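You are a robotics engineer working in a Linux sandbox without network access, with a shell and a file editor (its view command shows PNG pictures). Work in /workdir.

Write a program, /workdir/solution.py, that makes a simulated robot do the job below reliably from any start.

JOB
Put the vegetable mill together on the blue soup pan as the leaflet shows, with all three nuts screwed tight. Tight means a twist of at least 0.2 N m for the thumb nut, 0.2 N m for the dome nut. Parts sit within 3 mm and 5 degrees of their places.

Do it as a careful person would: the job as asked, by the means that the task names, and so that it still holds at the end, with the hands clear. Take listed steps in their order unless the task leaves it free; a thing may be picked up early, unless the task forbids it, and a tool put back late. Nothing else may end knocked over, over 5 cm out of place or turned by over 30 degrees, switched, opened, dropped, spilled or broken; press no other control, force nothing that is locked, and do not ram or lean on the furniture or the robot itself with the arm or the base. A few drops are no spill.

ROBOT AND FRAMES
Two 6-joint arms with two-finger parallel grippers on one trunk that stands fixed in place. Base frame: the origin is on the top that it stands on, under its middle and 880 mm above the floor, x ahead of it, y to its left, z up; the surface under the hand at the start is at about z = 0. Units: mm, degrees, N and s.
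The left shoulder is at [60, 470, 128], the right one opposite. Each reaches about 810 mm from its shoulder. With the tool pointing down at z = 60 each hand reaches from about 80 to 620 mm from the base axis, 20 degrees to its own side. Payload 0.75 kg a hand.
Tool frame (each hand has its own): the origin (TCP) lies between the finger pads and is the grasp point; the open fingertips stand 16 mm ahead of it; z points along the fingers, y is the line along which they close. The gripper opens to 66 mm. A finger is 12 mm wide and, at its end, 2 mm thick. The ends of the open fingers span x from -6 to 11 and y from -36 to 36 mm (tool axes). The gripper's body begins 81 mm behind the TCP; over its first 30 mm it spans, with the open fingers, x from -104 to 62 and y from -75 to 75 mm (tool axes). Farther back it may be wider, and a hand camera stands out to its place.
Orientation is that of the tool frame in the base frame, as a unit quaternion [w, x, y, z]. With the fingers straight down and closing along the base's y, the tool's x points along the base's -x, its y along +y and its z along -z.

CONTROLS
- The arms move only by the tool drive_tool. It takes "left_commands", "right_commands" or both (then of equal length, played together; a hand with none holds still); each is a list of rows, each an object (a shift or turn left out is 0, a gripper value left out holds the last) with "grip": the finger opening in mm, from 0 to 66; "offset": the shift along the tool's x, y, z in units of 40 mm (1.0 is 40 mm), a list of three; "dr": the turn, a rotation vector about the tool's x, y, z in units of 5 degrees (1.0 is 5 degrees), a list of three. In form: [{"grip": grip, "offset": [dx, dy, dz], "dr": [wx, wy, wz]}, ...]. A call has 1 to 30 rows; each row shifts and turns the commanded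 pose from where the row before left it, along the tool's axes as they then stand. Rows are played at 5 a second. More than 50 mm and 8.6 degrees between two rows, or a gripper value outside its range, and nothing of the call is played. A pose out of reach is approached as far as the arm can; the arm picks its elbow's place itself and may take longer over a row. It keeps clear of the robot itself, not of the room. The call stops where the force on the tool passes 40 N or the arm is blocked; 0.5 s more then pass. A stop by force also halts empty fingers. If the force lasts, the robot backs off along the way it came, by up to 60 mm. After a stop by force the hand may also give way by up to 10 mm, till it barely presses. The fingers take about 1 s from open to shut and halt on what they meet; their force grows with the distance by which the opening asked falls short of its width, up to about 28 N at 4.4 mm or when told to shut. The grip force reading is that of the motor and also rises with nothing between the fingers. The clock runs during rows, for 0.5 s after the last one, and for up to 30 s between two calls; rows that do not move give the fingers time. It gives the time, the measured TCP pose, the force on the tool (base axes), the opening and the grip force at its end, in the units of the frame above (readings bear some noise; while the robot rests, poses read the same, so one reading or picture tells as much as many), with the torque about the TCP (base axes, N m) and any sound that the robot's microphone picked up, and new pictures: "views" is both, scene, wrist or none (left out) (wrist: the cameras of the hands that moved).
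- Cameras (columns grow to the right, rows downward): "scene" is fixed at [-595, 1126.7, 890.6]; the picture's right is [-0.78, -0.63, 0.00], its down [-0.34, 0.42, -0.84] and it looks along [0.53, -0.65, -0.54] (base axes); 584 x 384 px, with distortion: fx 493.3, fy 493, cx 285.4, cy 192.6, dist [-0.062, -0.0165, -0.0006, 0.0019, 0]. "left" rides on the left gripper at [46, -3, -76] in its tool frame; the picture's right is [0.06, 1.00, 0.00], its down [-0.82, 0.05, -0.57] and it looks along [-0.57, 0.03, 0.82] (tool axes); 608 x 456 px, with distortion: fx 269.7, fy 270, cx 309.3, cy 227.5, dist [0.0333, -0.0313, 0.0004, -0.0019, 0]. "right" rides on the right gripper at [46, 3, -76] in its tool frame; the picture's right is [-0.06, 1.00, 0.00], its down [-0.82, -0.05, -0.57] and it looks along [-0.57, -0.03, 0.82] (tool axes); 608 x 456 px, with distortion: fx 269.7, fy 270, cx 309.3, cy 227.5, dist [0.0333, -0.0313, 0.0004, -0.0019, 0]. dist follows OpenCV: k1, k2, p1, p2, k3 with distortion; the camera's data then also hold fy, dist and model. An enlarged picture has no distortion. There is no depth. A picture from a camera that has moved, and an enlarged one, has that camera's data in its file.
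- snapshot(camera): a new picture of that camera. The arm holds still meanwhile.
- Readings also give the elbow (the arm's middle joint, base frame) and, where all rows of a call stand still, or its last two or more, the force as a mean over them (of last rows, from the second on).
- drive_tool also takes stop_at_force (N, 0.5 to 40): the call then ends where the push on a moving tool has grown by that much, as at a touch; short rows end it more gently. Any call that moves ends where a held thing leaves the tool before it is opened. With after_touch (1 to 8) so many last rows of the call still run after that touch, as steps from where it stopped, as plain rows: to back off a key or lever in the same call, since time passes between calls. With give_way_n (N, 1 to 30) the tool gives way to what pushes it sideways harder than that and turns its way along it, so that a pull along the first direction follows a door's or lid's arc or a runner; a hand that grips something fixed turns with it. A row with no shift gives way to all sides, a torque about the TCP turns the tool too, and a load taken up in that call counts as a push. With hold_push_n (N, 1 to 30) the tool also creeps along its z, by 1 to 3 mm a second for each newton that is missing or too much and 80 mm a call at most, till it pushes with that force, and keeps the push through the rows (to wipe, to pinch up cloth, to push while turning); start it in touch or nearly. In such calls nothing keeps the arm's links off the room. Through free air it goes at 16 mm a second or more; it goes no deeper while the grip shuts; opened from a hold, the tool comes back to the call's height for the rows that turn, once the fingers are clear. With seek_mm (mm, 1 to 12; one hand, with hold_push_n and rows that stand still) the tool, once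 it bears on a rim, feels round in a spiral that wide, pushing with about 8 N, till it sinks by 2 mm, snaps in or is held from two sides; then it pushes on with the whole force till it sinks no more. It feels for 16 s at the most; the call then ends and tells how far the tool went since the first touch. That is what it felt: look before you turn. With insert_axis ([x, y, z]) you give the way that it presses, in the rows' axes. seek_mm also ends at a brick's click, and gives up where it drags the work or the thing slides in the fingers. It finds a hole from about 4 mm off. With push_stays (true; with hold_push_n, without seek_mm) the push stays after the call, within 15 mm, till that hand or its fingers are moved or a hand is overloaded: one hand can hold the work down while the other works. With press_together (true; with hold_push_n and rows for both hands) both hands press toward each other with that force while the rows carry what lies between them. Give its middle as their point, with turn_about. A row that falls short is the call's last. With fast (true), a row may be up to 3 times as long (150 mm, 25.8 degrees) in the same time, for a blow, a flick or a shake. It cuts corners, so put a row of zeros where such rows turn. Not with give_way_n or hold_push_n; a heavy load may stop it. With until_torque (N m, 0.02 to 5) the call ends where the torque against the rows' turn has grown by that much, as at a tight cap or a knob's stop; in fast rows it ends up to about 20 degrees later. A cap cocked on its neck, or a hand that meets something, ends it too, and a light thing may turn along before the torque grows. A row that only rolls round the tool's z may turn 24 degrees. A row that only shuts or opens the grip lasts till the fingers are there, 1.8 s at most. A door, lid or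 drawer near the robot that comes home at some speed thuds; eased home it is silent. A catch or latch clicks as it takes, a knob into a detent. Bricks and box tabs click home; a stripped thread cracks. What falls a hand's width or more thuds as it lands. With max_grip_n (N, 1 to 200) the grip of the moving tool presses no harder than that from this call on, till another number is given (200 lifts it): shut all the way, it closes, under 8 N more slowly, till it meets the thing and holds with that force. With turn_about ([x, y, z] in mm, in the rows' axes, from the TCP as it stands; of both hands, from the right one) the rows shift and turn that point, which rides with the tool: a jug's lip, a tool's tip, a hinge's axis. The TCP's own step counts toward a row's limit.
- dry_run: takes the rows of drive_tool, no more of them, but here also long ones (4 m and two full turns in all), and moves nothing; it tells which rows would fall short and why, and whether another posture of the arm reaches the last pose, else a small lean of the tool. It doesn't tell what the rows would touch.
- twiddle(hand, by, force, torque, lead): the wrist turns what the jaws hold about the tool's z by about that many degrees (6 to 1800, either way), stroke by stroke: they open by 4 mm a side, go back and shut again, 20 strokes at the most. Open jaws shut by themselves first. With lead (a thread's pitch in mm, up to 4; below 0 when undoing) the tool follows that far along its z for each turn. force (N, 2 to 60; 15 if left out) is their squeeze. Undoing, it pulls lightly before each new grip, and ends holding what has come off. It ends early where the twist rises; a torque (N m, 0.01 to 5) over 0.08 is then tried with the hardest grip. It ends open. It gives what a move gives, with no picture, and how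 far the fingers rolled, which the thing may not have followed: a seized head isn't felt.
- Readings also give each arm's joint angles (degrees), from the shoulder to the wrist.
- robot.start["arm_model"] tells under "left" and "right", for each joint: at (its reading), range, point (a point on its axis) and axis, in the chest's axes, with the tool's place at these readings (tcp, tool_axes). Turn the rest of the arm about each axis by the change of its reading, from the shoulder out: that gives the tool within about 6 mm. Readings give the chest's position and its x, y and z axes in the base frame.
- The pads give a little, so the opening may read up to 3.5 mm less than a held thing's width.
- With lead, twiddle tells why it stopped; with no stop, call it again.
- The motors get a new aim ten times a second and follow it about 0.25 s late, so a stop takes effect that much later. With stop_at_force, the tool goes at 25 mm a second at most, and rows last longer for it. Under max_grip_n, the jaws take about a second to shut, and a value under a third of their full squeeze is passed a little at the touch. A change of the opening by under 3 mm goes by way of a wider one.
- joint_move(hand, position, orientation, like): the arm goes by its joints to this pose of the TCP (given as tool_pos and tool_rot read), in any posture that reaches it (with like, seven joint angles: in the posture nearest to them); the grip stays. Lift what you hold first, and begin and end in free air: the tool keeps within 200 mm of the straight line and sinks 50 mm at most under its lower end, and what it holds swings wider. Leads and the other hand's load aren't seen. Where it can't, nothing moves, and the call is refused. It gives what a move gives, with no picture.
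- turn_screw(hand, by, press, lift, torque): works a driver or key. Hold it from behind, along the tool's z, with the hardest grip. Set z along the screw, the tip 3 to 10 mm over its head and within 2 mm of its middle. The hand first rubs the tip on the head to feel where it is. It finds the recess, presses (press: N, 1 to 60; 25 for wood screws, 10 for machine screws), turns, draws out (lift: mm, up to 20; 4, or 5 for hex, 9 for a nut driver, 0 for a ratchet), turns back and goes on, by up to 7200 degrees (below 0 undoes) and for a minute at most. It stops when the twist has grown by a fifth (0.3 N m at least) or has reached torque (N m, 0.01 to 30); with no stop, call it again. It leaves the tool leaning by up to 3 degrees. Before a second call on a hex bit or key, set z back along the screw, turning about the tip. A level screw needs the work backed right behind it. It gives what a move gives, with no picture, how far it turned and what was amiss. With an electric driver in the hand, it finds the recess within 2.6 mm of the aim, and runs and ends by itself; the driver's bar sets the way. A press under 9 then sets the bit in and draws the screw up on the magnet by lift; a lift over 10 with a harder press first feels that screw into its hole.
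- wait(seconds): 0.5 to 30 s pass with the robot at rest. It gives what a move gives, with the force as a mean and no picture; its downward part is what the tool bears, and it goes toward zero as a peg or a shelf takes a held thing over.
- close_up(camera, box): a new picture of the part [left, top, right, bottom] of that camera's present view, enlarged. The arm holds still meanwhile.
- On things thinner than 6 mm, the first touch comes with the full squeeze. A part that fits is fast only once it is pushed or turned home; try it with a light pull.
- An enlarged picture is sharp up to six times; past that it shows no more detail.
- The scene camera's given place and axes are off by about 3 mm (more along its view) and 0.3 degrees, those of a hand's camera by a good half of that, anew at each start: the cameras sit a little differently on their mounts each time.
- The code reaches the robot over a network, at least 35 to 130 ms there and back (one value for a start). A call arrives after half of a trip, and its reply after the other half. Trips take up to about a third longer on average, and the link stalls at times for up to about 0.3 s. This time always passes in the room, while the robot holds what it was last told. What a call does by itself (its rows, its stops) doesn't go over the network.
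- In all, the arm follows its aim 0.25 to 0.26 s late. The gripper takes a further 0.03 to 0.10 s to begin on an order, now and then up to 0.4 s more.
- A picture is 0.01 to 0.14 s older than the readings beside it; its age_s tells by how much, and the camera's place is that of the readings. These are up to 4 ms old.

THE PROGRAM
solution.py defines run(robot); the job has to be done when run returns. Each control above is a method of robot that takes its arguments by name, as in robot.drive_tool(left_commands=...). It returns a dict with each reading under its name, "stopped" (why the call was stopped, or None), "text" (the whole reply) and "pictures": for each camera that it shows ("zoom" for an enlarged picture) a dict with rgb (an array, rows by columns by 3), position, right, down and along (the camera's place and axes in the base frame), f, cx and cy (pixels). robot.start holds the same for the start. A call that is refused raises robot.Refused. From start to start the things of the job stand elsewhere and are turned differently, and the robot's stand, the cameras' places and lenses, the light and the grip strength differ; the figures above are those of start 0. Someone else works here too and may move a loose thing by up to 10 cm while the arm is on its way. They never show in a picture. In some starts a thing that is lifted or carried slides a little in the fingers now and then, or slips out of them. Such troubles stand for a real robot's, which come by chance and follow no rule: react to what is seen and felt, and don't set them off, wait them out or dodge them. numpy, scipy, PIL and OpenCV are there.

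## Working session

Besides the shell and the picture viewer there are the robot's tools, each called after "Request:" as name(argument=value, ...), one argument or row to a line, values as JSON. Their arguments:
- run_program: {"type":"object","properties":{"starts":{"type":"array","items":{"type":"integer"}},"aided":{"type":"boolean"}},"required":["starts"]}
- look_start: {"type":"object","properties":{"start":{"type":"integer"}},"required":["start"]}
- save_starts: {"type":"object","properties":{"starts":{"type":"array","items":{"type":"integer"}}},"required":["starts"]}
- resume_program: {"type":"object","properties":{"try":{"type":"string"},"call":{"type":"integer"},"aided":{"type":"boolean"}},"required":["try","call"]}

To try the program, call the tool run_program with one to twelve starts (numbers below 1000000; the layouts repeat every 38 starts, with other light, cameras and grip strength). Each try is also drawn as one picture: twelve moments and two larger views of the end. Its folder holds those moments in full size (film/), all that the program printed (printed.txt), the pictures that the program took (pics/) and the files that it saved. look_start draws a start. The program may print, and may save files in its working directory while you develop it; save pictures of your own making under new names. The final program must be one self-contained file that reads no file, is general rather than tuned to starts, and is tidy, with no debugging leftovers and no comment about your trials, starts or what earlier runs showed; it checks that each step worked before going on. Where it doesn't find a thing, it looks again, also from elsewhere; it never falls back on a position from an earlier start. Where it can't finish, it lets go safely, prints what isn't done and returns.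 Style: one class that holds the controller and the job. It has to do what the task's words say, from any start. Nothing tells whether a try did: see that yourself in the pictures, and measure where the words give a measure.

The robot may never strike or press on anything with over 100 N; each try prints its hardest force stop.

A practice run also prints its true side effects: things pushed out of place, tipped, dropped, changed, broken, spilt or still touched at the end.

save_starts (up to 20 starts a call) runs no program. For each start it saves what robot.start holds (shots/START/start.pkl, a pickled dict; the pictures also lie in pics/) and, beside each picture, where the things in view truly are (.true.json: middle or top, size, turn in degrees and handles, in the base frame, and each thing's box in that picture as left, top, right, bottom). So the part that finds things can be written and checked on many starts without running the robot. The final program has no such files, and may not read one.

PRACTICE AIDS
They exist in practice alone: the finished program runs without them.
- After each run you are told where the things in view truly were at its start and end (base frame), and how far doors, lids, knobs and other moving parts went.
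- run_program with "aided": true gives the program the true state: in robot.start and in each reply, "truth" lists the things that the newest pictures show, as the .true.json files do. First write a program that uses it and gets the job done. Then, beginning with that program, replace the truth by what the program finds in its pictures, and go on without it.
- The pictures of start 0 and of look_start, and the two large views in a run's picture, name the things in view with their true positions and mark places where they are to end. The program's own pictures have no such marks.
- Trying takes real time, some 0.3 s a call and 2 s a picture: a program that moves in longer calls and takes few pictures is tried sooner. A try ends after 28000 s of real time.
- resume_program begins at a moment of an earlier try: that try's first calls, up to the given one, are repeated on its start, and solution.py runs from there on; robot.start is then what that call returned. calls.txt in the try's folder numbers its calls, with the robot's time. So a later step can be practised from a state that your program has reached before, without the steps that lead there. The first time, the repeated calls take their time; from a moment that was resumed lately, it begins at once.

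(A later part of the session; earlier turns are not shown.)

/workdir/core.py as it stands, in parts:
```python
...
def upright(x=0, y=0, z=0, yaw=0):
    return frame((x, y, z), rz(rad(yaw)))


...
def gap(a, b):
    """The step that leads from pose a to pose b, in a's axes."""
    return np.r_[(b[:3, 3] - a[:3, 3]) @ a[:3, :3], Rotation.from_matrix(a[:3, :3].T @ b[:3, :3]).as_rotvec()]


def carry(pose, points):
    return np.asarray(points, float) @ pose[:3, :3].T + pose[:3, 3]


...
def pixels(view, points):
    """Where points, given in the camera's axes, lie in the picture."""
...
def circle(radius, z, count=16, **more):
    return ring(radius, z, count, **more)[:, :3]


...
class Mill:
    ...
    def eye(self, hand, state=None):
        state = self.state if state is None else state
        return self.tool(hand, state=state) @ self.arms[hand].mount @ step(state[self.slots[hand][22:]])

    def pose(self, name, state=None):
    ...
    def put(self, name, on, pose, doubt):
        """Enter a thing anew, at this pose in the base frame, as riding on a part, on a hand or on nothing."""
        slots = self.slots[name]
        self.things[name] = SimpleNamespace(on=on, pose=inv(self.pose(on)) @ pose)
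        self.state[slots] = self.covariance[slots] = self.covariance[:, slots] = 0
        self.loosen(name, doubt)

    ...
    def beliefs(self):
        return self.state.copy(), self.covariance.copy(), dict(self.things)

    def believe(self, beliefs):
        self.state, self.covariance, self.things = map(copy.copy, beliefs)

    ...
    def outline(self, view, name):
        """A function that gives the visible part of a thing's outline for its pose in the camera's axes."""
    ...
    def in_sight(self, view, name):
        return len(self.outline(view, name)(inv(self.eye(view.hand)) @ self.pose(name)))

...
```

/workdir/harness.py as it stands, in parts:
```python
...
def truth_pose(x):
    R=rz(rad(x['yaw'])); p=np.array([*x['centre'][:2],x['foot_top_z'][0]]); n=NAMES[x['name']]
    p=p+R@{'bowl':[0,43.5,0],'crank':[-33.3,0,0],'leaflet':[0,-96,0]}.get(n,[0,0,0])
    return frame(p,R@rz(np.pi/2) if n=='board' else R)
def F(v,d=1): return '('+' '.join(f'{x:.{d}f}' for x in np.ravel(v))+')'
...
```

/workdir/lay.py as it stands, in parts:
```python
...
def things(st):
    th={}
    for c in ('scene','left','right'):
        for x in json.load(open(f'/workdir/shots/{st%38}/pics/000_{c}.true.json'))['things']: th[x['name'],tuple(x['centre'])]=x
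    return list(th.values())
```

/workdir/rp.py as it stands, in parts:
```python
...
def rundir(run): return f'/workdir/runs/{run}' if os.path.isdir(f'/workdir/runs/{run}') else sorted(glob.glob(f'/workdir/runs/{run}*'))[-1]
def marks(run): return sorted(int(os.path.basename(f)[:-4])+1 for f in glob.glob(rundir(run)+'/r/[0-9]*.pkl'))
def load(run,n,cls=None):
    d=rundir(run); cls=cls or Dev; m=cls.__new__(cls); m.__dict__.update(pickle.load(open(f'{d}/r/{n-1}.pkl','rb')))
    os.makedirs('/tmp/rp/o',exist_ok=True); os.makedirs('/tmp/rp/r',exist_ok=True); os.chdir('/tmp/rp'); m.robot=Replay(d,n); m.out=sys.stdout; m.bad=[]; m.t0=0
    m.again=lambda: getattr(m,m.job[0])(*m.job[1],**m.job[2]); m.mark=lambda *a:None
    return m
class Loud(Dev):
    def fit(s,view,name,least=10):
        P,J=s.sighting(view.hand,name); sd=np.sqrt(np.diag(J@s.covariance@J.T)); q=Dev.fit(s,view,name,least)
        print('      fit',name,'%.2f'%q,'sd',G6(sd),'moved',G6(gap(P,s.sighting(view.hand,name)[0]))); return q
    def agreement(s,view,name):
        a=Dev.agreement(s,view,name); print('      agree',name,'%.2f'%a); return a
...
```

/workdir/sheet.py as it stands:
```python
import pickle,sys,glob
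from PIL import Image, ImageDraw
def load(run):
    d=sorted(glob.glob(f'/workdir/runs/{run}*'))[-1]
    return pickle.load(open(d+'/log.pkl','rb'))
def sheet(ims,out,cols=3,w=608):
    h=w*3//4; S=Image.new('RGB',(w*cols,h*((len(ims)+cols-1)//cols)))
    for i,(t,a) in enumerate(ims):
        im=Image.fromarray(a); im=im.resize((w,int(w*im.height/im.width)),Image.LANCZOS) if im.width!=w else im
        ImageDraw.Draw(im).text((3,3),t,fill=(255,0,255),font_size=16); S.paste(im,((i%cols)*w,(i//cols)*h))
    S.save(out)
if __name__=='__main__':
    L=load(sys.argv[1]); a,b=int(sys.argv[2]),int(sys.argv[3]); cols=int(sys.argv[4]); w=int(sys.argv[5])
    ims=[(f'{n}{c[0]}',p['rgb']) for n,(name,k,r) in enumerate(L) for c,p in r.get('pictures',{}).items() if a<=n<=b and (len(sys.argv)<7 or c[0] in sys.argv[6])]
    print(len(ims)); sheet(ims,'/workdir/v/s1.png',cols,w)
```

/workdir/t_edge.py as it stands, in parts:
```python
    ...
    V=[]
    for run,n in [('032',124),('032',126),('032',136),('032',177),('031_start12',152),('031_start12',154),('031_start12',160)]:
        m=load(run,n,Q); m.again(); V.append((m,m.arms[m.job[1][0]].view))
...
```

```bash
cd /workdir; cat > t_leaf.py <<'E'
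from rp import *
from sheet import sheet
ims=[]
for run in ('031_start0','031_start12','038_start1','038_start12','038_start2','038_start5'):
    ms=[n for n in marks(run) if n<80]; T=None
    for n in ms:
        t=pickle.load(open(f'{rundir(run)}/r/p{n}.pkl','rb'))[3] or []
        T=next((truth_pose(x) for x in t if 'leaflet' in x['name']),T)
    for n in ms:
        m=load(run,n)
        if m.job[0]!='survey': continue
        m.say=lambda *a:None; m.flush=lambda *a:None; m.again(); v=m.arms[m.job[1][0]].view
        if 'board' not in m.things: continue
        m.things.pop('leaflet',None); b=m.beliefs(); out=[]
        for P,sd in ((T,np.r_[5,5,1,rad([.5,.5,1])]),)+((upright(*m.pose('board')[:2,3]+(-107,-366),0,-91),np.r_[10,18,1,rad([.5,.5,4.5])]),)*3:
            m.believe(b); m.put('leaflet',None,P,sd); c=m.in_sight(v,'leaflet')
            if c<25: break
            q=m.fit(v,'leaflet',25); g=gap(T,m.pose('leaflet')); out.append('%d q%.2f a%.2f %s'%(c,q,m.agreement(v,'leaflet'),F([*g[:2],deg(g[5])],0)))
            if len(out)==1:
                im=np.clip(v.rgb,0,255).astype('u1').copy(); P=inv(m.eye(v.hand))@m.pose('leaflet')
                for u in pixels(v,carry(P,m.outline(v,'leaflet')(P)[:,:3])).round().astype(int): cv2.circle(im,tuple(map(int,u)),1,(255,0,255),-1)
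                ims.append((f'{run[-3:]} {n}',im))
        if out: print(run,n,' | '.join(out))
sheet(ims[-9:],'/workdir/v/s1.png',3,600)
E
python3 t_leaf.py
```

```text
031_start0 21 58 q0.69 a0.14 (-12 1 -1) | 59 q0.69 a0.14 (-24 12 -0) | 59 q0.69 a0.14 (-24 12 -0) | 59 q0.69 a0.14 (-24 12 -0)
031_start0 26 40 q0.68 a0.28 (-0 3 -0) | 41 q0.73 a0.33 (5 10 0) | 41 q0.71 a0.33 (5 10 0) | 41 q0.71 a0.33 (5 10 0)
031_start0 33 62 q0.69 a0.00 (3 3 -1) | 92 q0.69 a0.00 (-4 9 -1) | 92 q0.69 a0.00 (-4 9 -1) | 92 q0.69 a0.00 (-4 9 -1)
031_start0 40 79 q0.61 a-0.02 (-2 -0 -1) | 93 q0.60 a-0.02 (-5 2 -1) | 93 q0.62 a-0.02 (-5 2 -1) | 93 q0.63 a-0.02 (-5 2 -1)
031_start12 24 32 q0.70 a0.51 (1 2 -0) | 30 q0.70 a0.52 (14 6 0) | 30 q0.70 a0.52 (14 6 0) | 30 q0.70 a0.53 (14 6 0)
031_start12 30 82 q0.72 a0.10 (1 3 -0) | 96 q0.72 a0.10 (4 8 0) | 96 q0.72 a0.10 (4 8 0) | 96 q0.72 a0.10 (4 8 0)
031_start12 36 43 q0.75 a0.20 (2 3 0) | 34 q0.75 a0.13 (8 7 0) | 34 q0.74 a0.15 (7 7 0) | 34 q0.75 a0.13 (8 7 0)
031_start12 50 73 q0.84 a0.78 (0 5 0) | 72 q0.75 a-0.50 (-17 9 0) | 72 q0.77 a-0.17 (-12 10 0) | 72 q0.76 a-0.17 (-12 10 0)
031_start12 64 65 q0.84 a0.68 (6 6 0) | 69 q0.85 a0.68 (11 11 1) | 69 q0.85 a0.67 (11 11 1) | 69 q0.84 a0.68 (11 12 1)
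038_start1 21 31 q0.71 a0.63 (-2 2 0) | 33 q0.50 a-0.50 (-31 7 1) | 33 q0.51 a-0.75 (-31 7 1) | 33 q0.49 a-0.50 (-31 7 1)
038_start1 26 55 q0.48 a0.79 (-3 3 1) | 57 q0.54 a-0.50 (-27 6 1) | 57 q0.55 a-0.50 (-27 6 1) | 57 q0.53 a0.00 (-21 6 1)
038_start1 30 29 q0.77 a0.31 (-2 4 0) | 33 q0.76 a0.28 (-6 10 1) | 33 q0.65 a0.04 (2 11 1) | 33 q0.76 a0.28 (-6 10 1)
038_start12 27 45 q0.69 a0.44 (1 1 0) | 40 q0.69 a0.10 (18 -3 -0) | 40 q0.60 a0.09 (19 -2 0) | 40 q0.44 a0.00 (22 -20 4)
038_start12 47 31 q0.71 a0.59 (2 4 0) | 31 q0.71 a0.59 (6 8 1) | 31 q0.71 a0.59 (6 8 1) | 31 q0.71 a0.59 (6 8 1)
038_start12 60 67 q0.92 a0.70 (2 3 0) | 66 q0.91 a0.66 (5 5 1) | 66 q0.92 a0.68 (5 5 1) | 66 q0.91 a0.66 (5 5 1)
038_start2 22 65 q0.87 a0.95 (-1 0 -0) | 67 q0.87 a0.95 (-3 -5 -1) | 67 q0.86 a0.95 (-3 -5 -1) | 67 q0.86 a0.95 (-3 -5 -1)
038_start2 35 31 q0.71 a0.00 (1 -1 0) | 29 q0.69 a0.00 (1 -5 0) | 29 q0.68 a0.00 (-10 -20 -1) | 29 q0.68 a0.00 (-10 -20 -1)
038_start5 21 67 q0.84 a0.71 (3 -1 1) | 68 q0.83 a0.68 (5 -0 1) | 68 q0.84 a0.67 (6 0 1) | 68 q0.84 a0.68 (5 -0 1)
038_start5 28 38 q0.83 a0.37 (2 0 1) | 35 q0.83 a0.37 (2 3 1) | 35 q0.83 a0.37 (2 3 1) | 35 q0.83 a0.37 (2 3 1)
```

View /workdir/v/s1.png

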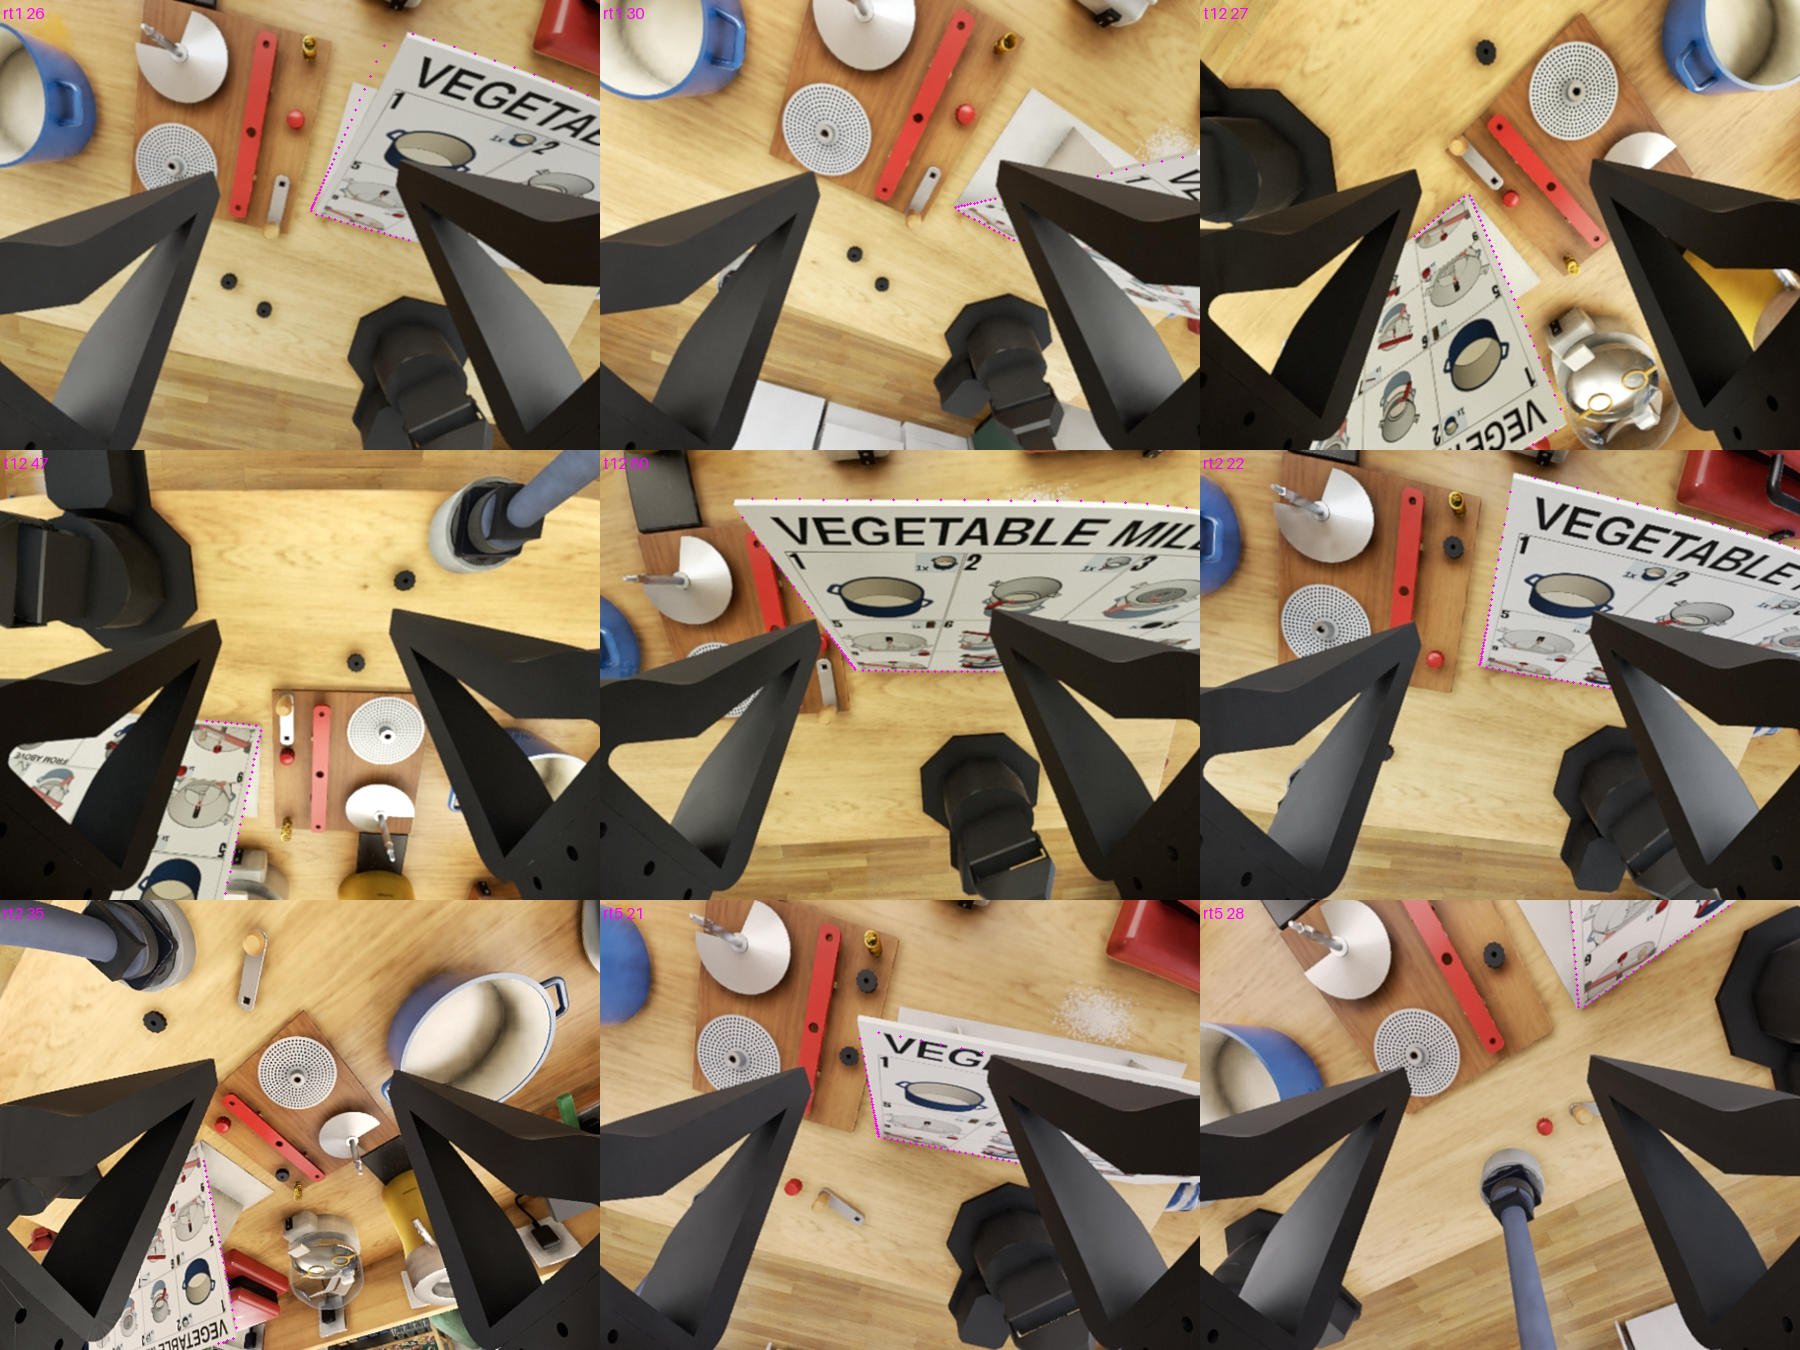

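```bash
cd /workdir; wc -l src/*; cat src/a_geometry* src/b_shapes*
```

```text
  157 src/a_geometry.py
  169 src/b_shapes.py
   98 src/c2_parts.py
  231 src/c_vision.py
  241 src/d_control.py
  231 src/e_looking.py
  255 src/f_planning.py
  325 src/g_job.py
 1707 total
"""Put the vegetable mill together on the soup pan.

The hand cameras find the parts by colour and fit their outlines. One Kalman filter holds the poses of all
parts together with the errors of both arms, so every picture improves both. Each part is picked, looked at in
the fingers, lowered by feel and checked on its seat; what one hand cannot bring all the way is handed over
by way of the counter. Lengths are in mm; poses are 4 x 4 matrices.
"""
import copy
from itertools import product, takewhile
from types import SimpleNamespace

import cv2
import numpy as np
from numpy import degrees as deg, radians as rad
from numpy.linalg import inv, norm
from scipy.spatial import ConvexHull, KDTree
from scipy.spatial.transform import Rotation


# ---------------------------------------------------------------- poses

def ry(angle):
    c, s = np.cos(angle), np.sin(angle)
    return np.array([[c, 0, s], [0, 1, 0], [-s, 0, c]])


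def rz(angle):
    c, s = np.cos(angle), np.sin(angle)
    return np.array([[c, -s, 0], [s, c, 0], [0, 0, 1]])


def frame(position=(0, 0, 0), rotation=np.eye(3)):
    pose = np.eye(4)
    pose[:3, :3], pose[:3, 3] = rotation, position
    return pose


def upright(x=0, y=0, z=0, yaw=0):
    return frame((x, y, z), rz(rad(yaw)))


def step(change):
    """The pose of a shift and a rotation vector."""
    return frame(change[:3], cv2.Rodrigues(np.array(change[3:], float))[0])


def gap(a, b):
    """The step that leads from pose a to pose b, in a's axes."""
    return np.r_[(b[:3, 3] - a[:3, 3]) @ a[:3, :3], Rotation.from_matrix(a[:3, :3].T @ b[:3, :3]).as_rotvec()]


def carry(pose, points):
    return np.asarray(points, float) @ pose[:3, :3].T + pose[:3, 3]


def lifted(pose, height):
    return upright(z=height) @ pose


def backed(tool, distance):
    return tool @ upright(z=-distance)


def yaw_of(pose):
    return deg(np.arctan2(pose[1, 0], pose[0, 0]))


def level(pose):
    """The pose as seen from above: on the counter and without its tilt."""
    return upright(*pose[:2, 3], 0, yaw_of(pose))


def wrapped(angle, period=360):
    return (angle + period / 2) % period - period / 2


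def spread(across, height, tilt, yaw):
    """Standard deviations of a pose, from mm and degrees."""
    return np.r_[across, across, height, rad([tilt, tilt, yaw])]


# ---------------------------------------------------------------- arms

SHOULDER = {'left': np.array([60, 470, 128.]), 'right': np.array([60, -470, 128.])}
OTHER = {'left': 'right', 'right': 'left'}
UPPER_ARM, FOREARM, HAND_LENGTH, ELBOW_CRANK = 305.94, 300., 200., np.arctan2(60, 300)
JOINT_MIN, JOINT_MAX = rad([-170, -100, 20, -170, 5, -172]), rad([170, 68, 174, 170, 123, 172])
JOINT_STIFFNESS = np.array([75, 76, 145, 32, 38, 14.])
JOINT_STICTION = rad([.15, 1., .52, .16, .28, .15])
LEVERS = np.array([550, 550, 400, 250, 250, 120])
DOWN = frame(rotation=np.diag([-1., 1, -1]))


def elbow_at(hand, joints):
    return SHOULDER[hand] + rz(joints[0]) @ ry(joints[1] + ELBOW_CRANK)[:, 2] * UPPER_ARM


def forward(hand, joints):
    forearm = rz(joints[0]) @ ry(joints[1] + joints[2])
    tool = forearm @ rz(joints[3]) @ ry(joints[4]) @ rz(joints[5])
    return frame(elbow_at(hand, joints) + forearm[:, 2] * FOREARM + tool[:, 2] * HAND_LENGTH, tool)


def jacobian(hand, joints):
    tool, elbow, base = forward(hand, joints), elbow_at(hand, joints), rz(joints[0])
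    forearm = base @ ry(joints[1] + joints[2])
    axes = np.array([base[:, 2], base[:, 1], base[:, 1], forearm[:, 2], forearm @ rz(joints[3])[:, 1], tool[:3, 2]])
    pivots = np.array([SHOULDER[hand]] * 2 + [elbow] + [elbow + forearm[:, 2] * FOREARM] * 3)
    return np.c_[np.cross(axes, tool[:3, 3] - pivots), axes].T


def to_wrist(hand, tool):
    return tool[:3, 3] - tool[:3, 2] * HAND_LENGTH - SHOULDER[hand]


def inverse(hand, tool):
    wrist = to_wrist(hand, tool)
    swing, length = np.arctan2(wrist[1], wrist[0]), norm(wrist)
    bend = np.arccos(np.clip((length ** 2 - UPPER_ARM ** 2 - FOREARM ** 2) / (2 * UPPER_ARM * FOREARM), -1, 1))
    lean = np.arccos(wrist[2] / length) - np.arctan2(FOREARM * np.sin(bend), UPPER_ARM + FOREARM * np.cos(bend))
    rest = (rz(swing) @ ry(lean + bend)).T @ tool[:3, :3]
    return np.array([swing, lean - ELBOW_CRANK, bend + ELBOW_CRANK, np.arctan2(rest[1, 2], rest[0, 2]),
                     np.arccos(np.clip(rest[2, 2], -1, 1)), np.arctan2(rest[2, 1], -rest[2, 0])])


def strain(hand, tool):
    """What a tool pose costs the arm: 0 at ease, more near its limits, infinite beyond them."""
    length = norm(to_wrist(hand, tool))
    if not 150 < length < 602.5:
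        return np.inf
    joints = inverse(hand, tool)
    spare = deg(np.minimum(joints - JOINT_MIN, JOINT_MAX - joints))[[0, 1, 3, 4, 5]].min()
    return np.inf if spare < 7 else (max(0, length - 560) / 22) ** 2 + (max(0, 20 - spare) / 10) ** 2


def raised(hand, joints, height):
    """The posture with the tool lifted to that height, drawn in where the arm is too short for it."""
    tool = forward(hand, joints)
    wrist = to_wrist(hand, tool)
    high = wrist + [0, 0, max(0, height - tool[2, 3])]
    high[:2] *= min(1, np.sqrt(max(max(585, norm(wrist)) ** 2 - high[2] ** 2, 1e4)) / norm(high[:2]))
    return np.clip(inverse(hand, frame(high - wrist) @ tool), JOINT_MIN, JOINT_MAX)


def through(postures, pace):
    """Postures along a chain of them, so close that no part of the hand moves much more than pace."""
    path = []
    for a, b in zip(postures, postures[1:]):
        count = int(np.ceil((np.abs(b - a) * LEVERS).max() / pace - .01))
        path += list(np.linspace(a, b, count + 1)[1:])
    return path or [postures[-1]]


def read_pose(reply, hand):
    return frame(reply[hand + '_tool_pos'], Rotation.from_quat(np.roll(reply[hand + '_tool_rot'], -1)).as_matrix())


# ---------------------------------------------------------------- shapes
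# An edge is an array of points with their tangents. A tube (end, radius, end, radius, samples) shows two edges
# that depend on the eye. Skins (cone bands) and blocks (convex, as planes) hide what lies behind them.

def curve(points):
    tangents = points[2:] - points[:-2]
    return np.c_[points[1:-1], tangents / norm(tangents, axis=1, keepdims=True)]


def ring(radius, z, count, x=0, span=(0, 360), flute=0, rise=0):
    share = (np.arange(-1, count + 1) + .5) / count
    angle = rad(span[0] + share * (span[1] - span[0]))
    radius = radius - flute * np.cos(12 * angle)
    return curve(np.c_[x + radius * np.cos(angle), radius * np.sin(angle), z + rise * share])


def line(a, b, count):
    return curve(np.linspace(a, b, count + 2))


def oblong(x0, x1, y0, y1, z, along_x, along_y, corner=0):
    return np.vstack([line((x0 + corner, y, z), (x1 - corner, y, z), along_x) for y in (y0, y1)]
                     + [line((x, y0 + corner, z), (x, y1 - corner, z), along_y) for x in (x0, x1)])


def post(r0, z0, r1, z1, count, x=0):
    return (x, 0, z0), r0, (x, 0, z1), r1, count


def flanks(eye, a, ra, b, rb, count):
    a, b = np.array(a, float), np.array(b, float)
    axis = (b - a) / norm(b - a)
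    height = (eye - a) @ axis
    out = eye - a - height * axis
    cosine = (ra + (rb - ra) * height / norm(b - a)) / (norm(out) + 1e-6)
    if abs(cosine) > .95:
        return np.zeros((0, 6))
    sides = [(cosine * out + s * np.sqrt(1 - cosine ** 2) * np.cross(axis, out)) / norm(out) for s in (1, -1)]
    return np.vstack([line(a + ra * side, b + rb * side, count) for side in sides])


def lathe(*profile, x=0):
    return [(x, *a, b[0], b[1] + 1e-3) for a, b in zip(profile, profile[1:])]


def box(x0, x1, y0, y1, z0, z1, shrink=.3):
    return np.c_[np.r_[-np.eye(3), np.eye(3)], np.array([-x0, -y0, -z0, x1, y1, z1]) - shrink]


def hull(points, grow=0):
    planes = ConvexHull(points).equations
    return np.c_[planes[:, :3], grow - planes[:, 3]]


def shape(edges, tubes=(), skins=(), blocks=(), filling=()):
    """A thing's model; its cloud is a thin set of points on it for keeping clear of it."""
    edges = np.vstack(edges)
    cloud = np.vstack([edges, *filling, *(flanks(np.array([900, 700, 0.]), *tube) for tube in tubes)])[:, :3]
    cloud = cloud[np.unique(np.floor(cloud / 6), axis=0, return_index=True)[1]]
    return SimpleNamespace(edges=edges, tubes=tubes, skins=np.array(skins, float), blocks=blocks, cloud=cloud)


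def hidden(points, eye, model):
    """Which points the model hides from the eye."""
    distance = norm(eye - points, axis=1, keepdims=True)
    ray = (eye - points) / distance
    points, result = points + ray, np.zeros(len(points), bool)
    with np.errstate(all='ignore'):
        if len(model.skins):
            centre, r0, z0, r1, z1 = model.skins.T
            x, y, z = points[:, :1] - centre, points[:, 1:2], points[:, 2:] - z0
            radius, growth = r0 + (r1 - r0) / (z1 - z0) * z, (r1 - r0) / (z1 - z0) * ray[:, 2:]
            a = ray[:, :1] ** 2 + ray[:, 1:2] ** 2 - growth ** 2
            b = x * ray[:, :1] + y * ray[:, 1:2] - radius * growth
            root = np.sqrt(b * b - a * (x * x + y * y - radius ** 2))
            for way in ((root - b) / a, (-root - b) / a):
                share = (z + way * ray[:, 2:]) / (z1 - z0)
                result |= ((way > 0) & (way < distance) & (share >= 0) & (share <= 1)).any(1)
        for planes in model.blocks:
            slope = ray @ planes[:, :3].T
            way = (planes[:, 3] - points @ planes[:, :3].T) / slope
            enter, leave = np.where(slope < 0, way, 0).max(1), np.where(slope >= 0, way, 1e9).min(1)
            result |= np.maximum(enter, 0) < np.minimum(leave, distance[:, 0])
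    return result


def fingers(opening):
    """The fingers as the hand's camera sees them, in the tool frame."""
    edges, blocks = [], []
    for side in (1, -1):
        tip = np.array([(7.3, .2, 16.5), (-1.4, 0, 16.5), (-22, 5, -52), (7.3, 2, 16.5), (19, 22, -40),
                        (19, 4, -37), (-22, 24, -55), (-25, 6, -60)])
        root = np.array([(x, y, z) for y in (3.5, 27)
                         for x, z in ((19, -36), (25, -40), (27, -47), (20, -58), (-20, -60), (-20, -75), (10, -75))])
        tip, root = [(points + [0, opening / 2, 0]) * [1, side, 1] for points in (tip, root)]
        edges += [line(tip[0], tip[1], 6), line(tip[1], tip[2], 24), line(tip[3], .3 * tip[3] + .7 * tip[4], 16)]
        blocks += [hull(tip, 2), hull(root, 1.7)]
    return shape(edges, blocks=blocks)


def gripper(opening):
    """The room that the gripper takes, as blocks in the tool frame."""
    finger = np.array([(x, opening / 2 + y, z) for z, xs, thick in ((16, (-4, 9), 2.5), (-45, (-22, 27), 25),
                                                                    (-81, (-22, 22), 28))
                       for x in xs for y in (0, thick)])
    return [hull(finger), hull(finger * [1, -1, 1]), box(-30, 30, -75, 75, -110, -81), box(30, 64, -14, 14, -97, -73),
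            box(-104, -30, -24, 24, -140, -81), box(-35, 35, -35, 35, -235, -110)]


# Each part has its origin at its foot, on its axis; that of the crank is under its square hole.
BOTH = (1, -1)
STUD, KNOB = 108, 66.5
NUTS = ('nut 1', 'nut 2')
PAGE = np.array([[1, 0, 0], [0, .5, -.866], [0, .866, .5]])
SHAPES = {
    'pan': shape(
        [ring(87.8, 85, 120), ring(82.7, 85, 120), ring(83.4, 6, 60)],
        [post(83.2, 10, 86.7, 75, 14)] + [((s * 108.8, -15, 68.6), 4.2, (s * 108.8, 15, 68.6), 4.2, 12) for s in BOTH]
        + [((s * 90, t * 23, 67.7), 4.2, (s * 106, t * 20, 67.6), 4.2, 6) for s in BOTH for t in BOTH],
        lathe((0, 3), (80.2, 3), (83, 83.5), (87.2, 83.5), (82.2, 0)),
        filling=[ring(85, z, 60) for z in (30, 58)]),
    'bowl': shape(
        [ring(98.1, 70, 120), ring(94.8, 70, 120), ring(49.8, 2.9, 80), ring(61.1, 11.9, 60), ring(92.2, 14.7, 80)]
        + [oblong(x, x + 30, -13.9, 13.9, 74.1, 10, 10) for x in (93, -123)]
        + [ring(2.2, 94, 6, s * STUD) for s in BOTH] + [oblong(-11, 11, -184.4, -113, z, 4, 16, 5) for z in (72.6, 61)],
        [post(2.8, 77, 2.8, 92, 6, s * STUD) for s in BOTH],
        lathe((50.3, 0), (50.3, 2.6), (61.4, 2.6), (61.6, 11.6), (95.1, 69.7), (97.6, 69.7), (64.1, 14.4), (91.7, 14.4))
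        + [skin for s in BOTH for skin in lathe((2.6, 73), (2.6, 92), x=s * STUD)],
        [box(x, x + 30, -13.9, 13.9, 70, 74.1) for x in (93, -123)] + [box(-11, 11, -184.4, -113, 61, 72.6)],
        [ring(61 + .587 * (z - 12), z, 60) for z in (26, 41, 56)]),
    'board': shape([oblong(-137.5, 137.5, -125, 125, z, 40, 40, 4) for z in (9, 0)],
                   blocks=[box(-137.3, 137.3, -124.8, 124.8, 0, 8.8)]),
    'leaflet': shape(
        [oblong(-210, 210, 2, 308, 0, 40, 30) @ np.kron(np.eye(2), PAGE.T)],
        blocks=[hull([PAGE @ (x, y, z) for x in (-209, 209) for y in (1, 296) for z in (-.5, -3)])],
        filling=[line((x, -9, -15), (x, 162, 281), 17) for x in range(-210, 211, 20)]
        + [line((x, 0, 0), (x, 193, 0), 12) for x in (-210, 210)]),
    'disc': shape([ring(60, 3, 100), ring(11.1, 18, 30), ring(4.2, 18, 20)], [post(11.1, 4, 11.1, 17, 6)],
                  lathe((59.5, 0), (59.5, 2.5), (10.8, 2.5), (10.8, 17.5), (0, 17.5))),
    'paddle': shape(
        [ring(10.8, 25.5, 24), ring(5.5, 78.4, 16), ring(2.1, 100.5, 6), ring(56, 3.6, 70, span=(-90, -360), rise=20.8),
         line((0, -12, 22), (0, -56, 3.2), 36), line((12, 0, 24.2), (56, 0, 24.4), 36), oblong(-3.7, 3.7, -3.7, 3.7, 89, 5, 5)]
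        + [line((s * 3.7, t * 3.7, 79.5), (s * 3.7, t * 3.7, 89), 4) for s in BOTH for t in BOTH],
        [post(5.5, 27.5, 5.5, 78.4, 16), post(2.9, 90, 2.9, 98, 5)],
        lathe((10.5, 25.2), (5.2, 25.2), (5.2, 78.1), (0, 78.1), (2.5, 89), (2.5, 99), (0, 99)),
        [box(-3.7, 3.7, -3.7, 3.7, 70, 89)]
        + [hull([rz(rad(-90 - angle)) @ point for angle in range(first, first + 46, 15)
                 for point in ((12, 0, 20), (55, 0, 2 + .077 * angle))]) for first in range(0, 270, 45)],
        [ring(30, 22, 16), ring(4, 0, 4)]),
    'spring': shape([ring(8.9, 38.3, 24), ring(7.2, 38.6, 24), ring(8.9, 3, 24)], [post(8.9, 1, 8.9, 39, 16)],
                    lathe((7, 0), (8.5, 0), (8.5, 36))),
    'bar': shape([oblong(-122, 122, -12.9, 12.9, z, 40, 5, 7) for z in (7.7, .3)] + [ring(6.1, 8, 24)]
                 + [ring(3.6, 8, 16, s * STUD) for s in BOTH], blocks=[box(-122, 122, -12.9, 12.9, .5, 7.5)]),
    'nut': shape([ring(13, z, 48, flute=.45) for z in (16, 5.1)] + [ring(3.1, 16, 16)],
                 skins=lathe((12.5, 5.1), (12.5, 15.7), (0, 15.7))),
    'crank': shape(
        [oblong(-4, 4, -4, 4, 11.1, 5, 5), ring(7.8, 11.1, 12, KNOB), ring(11.4, 44.2, 16, KNOB), ring(7.1, 50, 14, KNOB)]
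        + [line((0, s * 10.5, z), (KNOB, s * 10.5, z), 20) for s in BOTH for z in (11.1, 0)]
        + [ring(10.5, z, 10, x, span) for z in (11.1, 0) for x, span in ((-1.8, (90, 270)), (68, (-90, 90)))],
        [post(7.8, 11.1, 11.4, 30, 8, KNOB), post(11.4, 30, 11.4, 44.2, 4, KNOB)],
        lathe((7.5, 11.1), (11.1, 30), (11.1, 44.2), (6.8, 49.7), (0, 49.7), x=KNOB)
        + [skin for x in (-1.8, 68) for skin in lathe((10.1, 0), (10.1, 10.8), (0, 10.8), x=x)],
        [box(0, KNOB, -10.5, 10.5, 0, 11.1)]),
    'dome': shape([ring(12.5, .4, 48, flute=.4), ring(12.4, 13.5, 36), ring(11, 17.3, 36)], [post(12.8, 2, 12.8, 12, 5)],
                  lathe((12, .4), (12, 12.5), (10.7, 17), (0, 17)), filling=[ring(4, 20, 4)]),
}
SHAPES['nut 1'] = SHAPES['nut 2'] = SHAPES.pop('nut')
```

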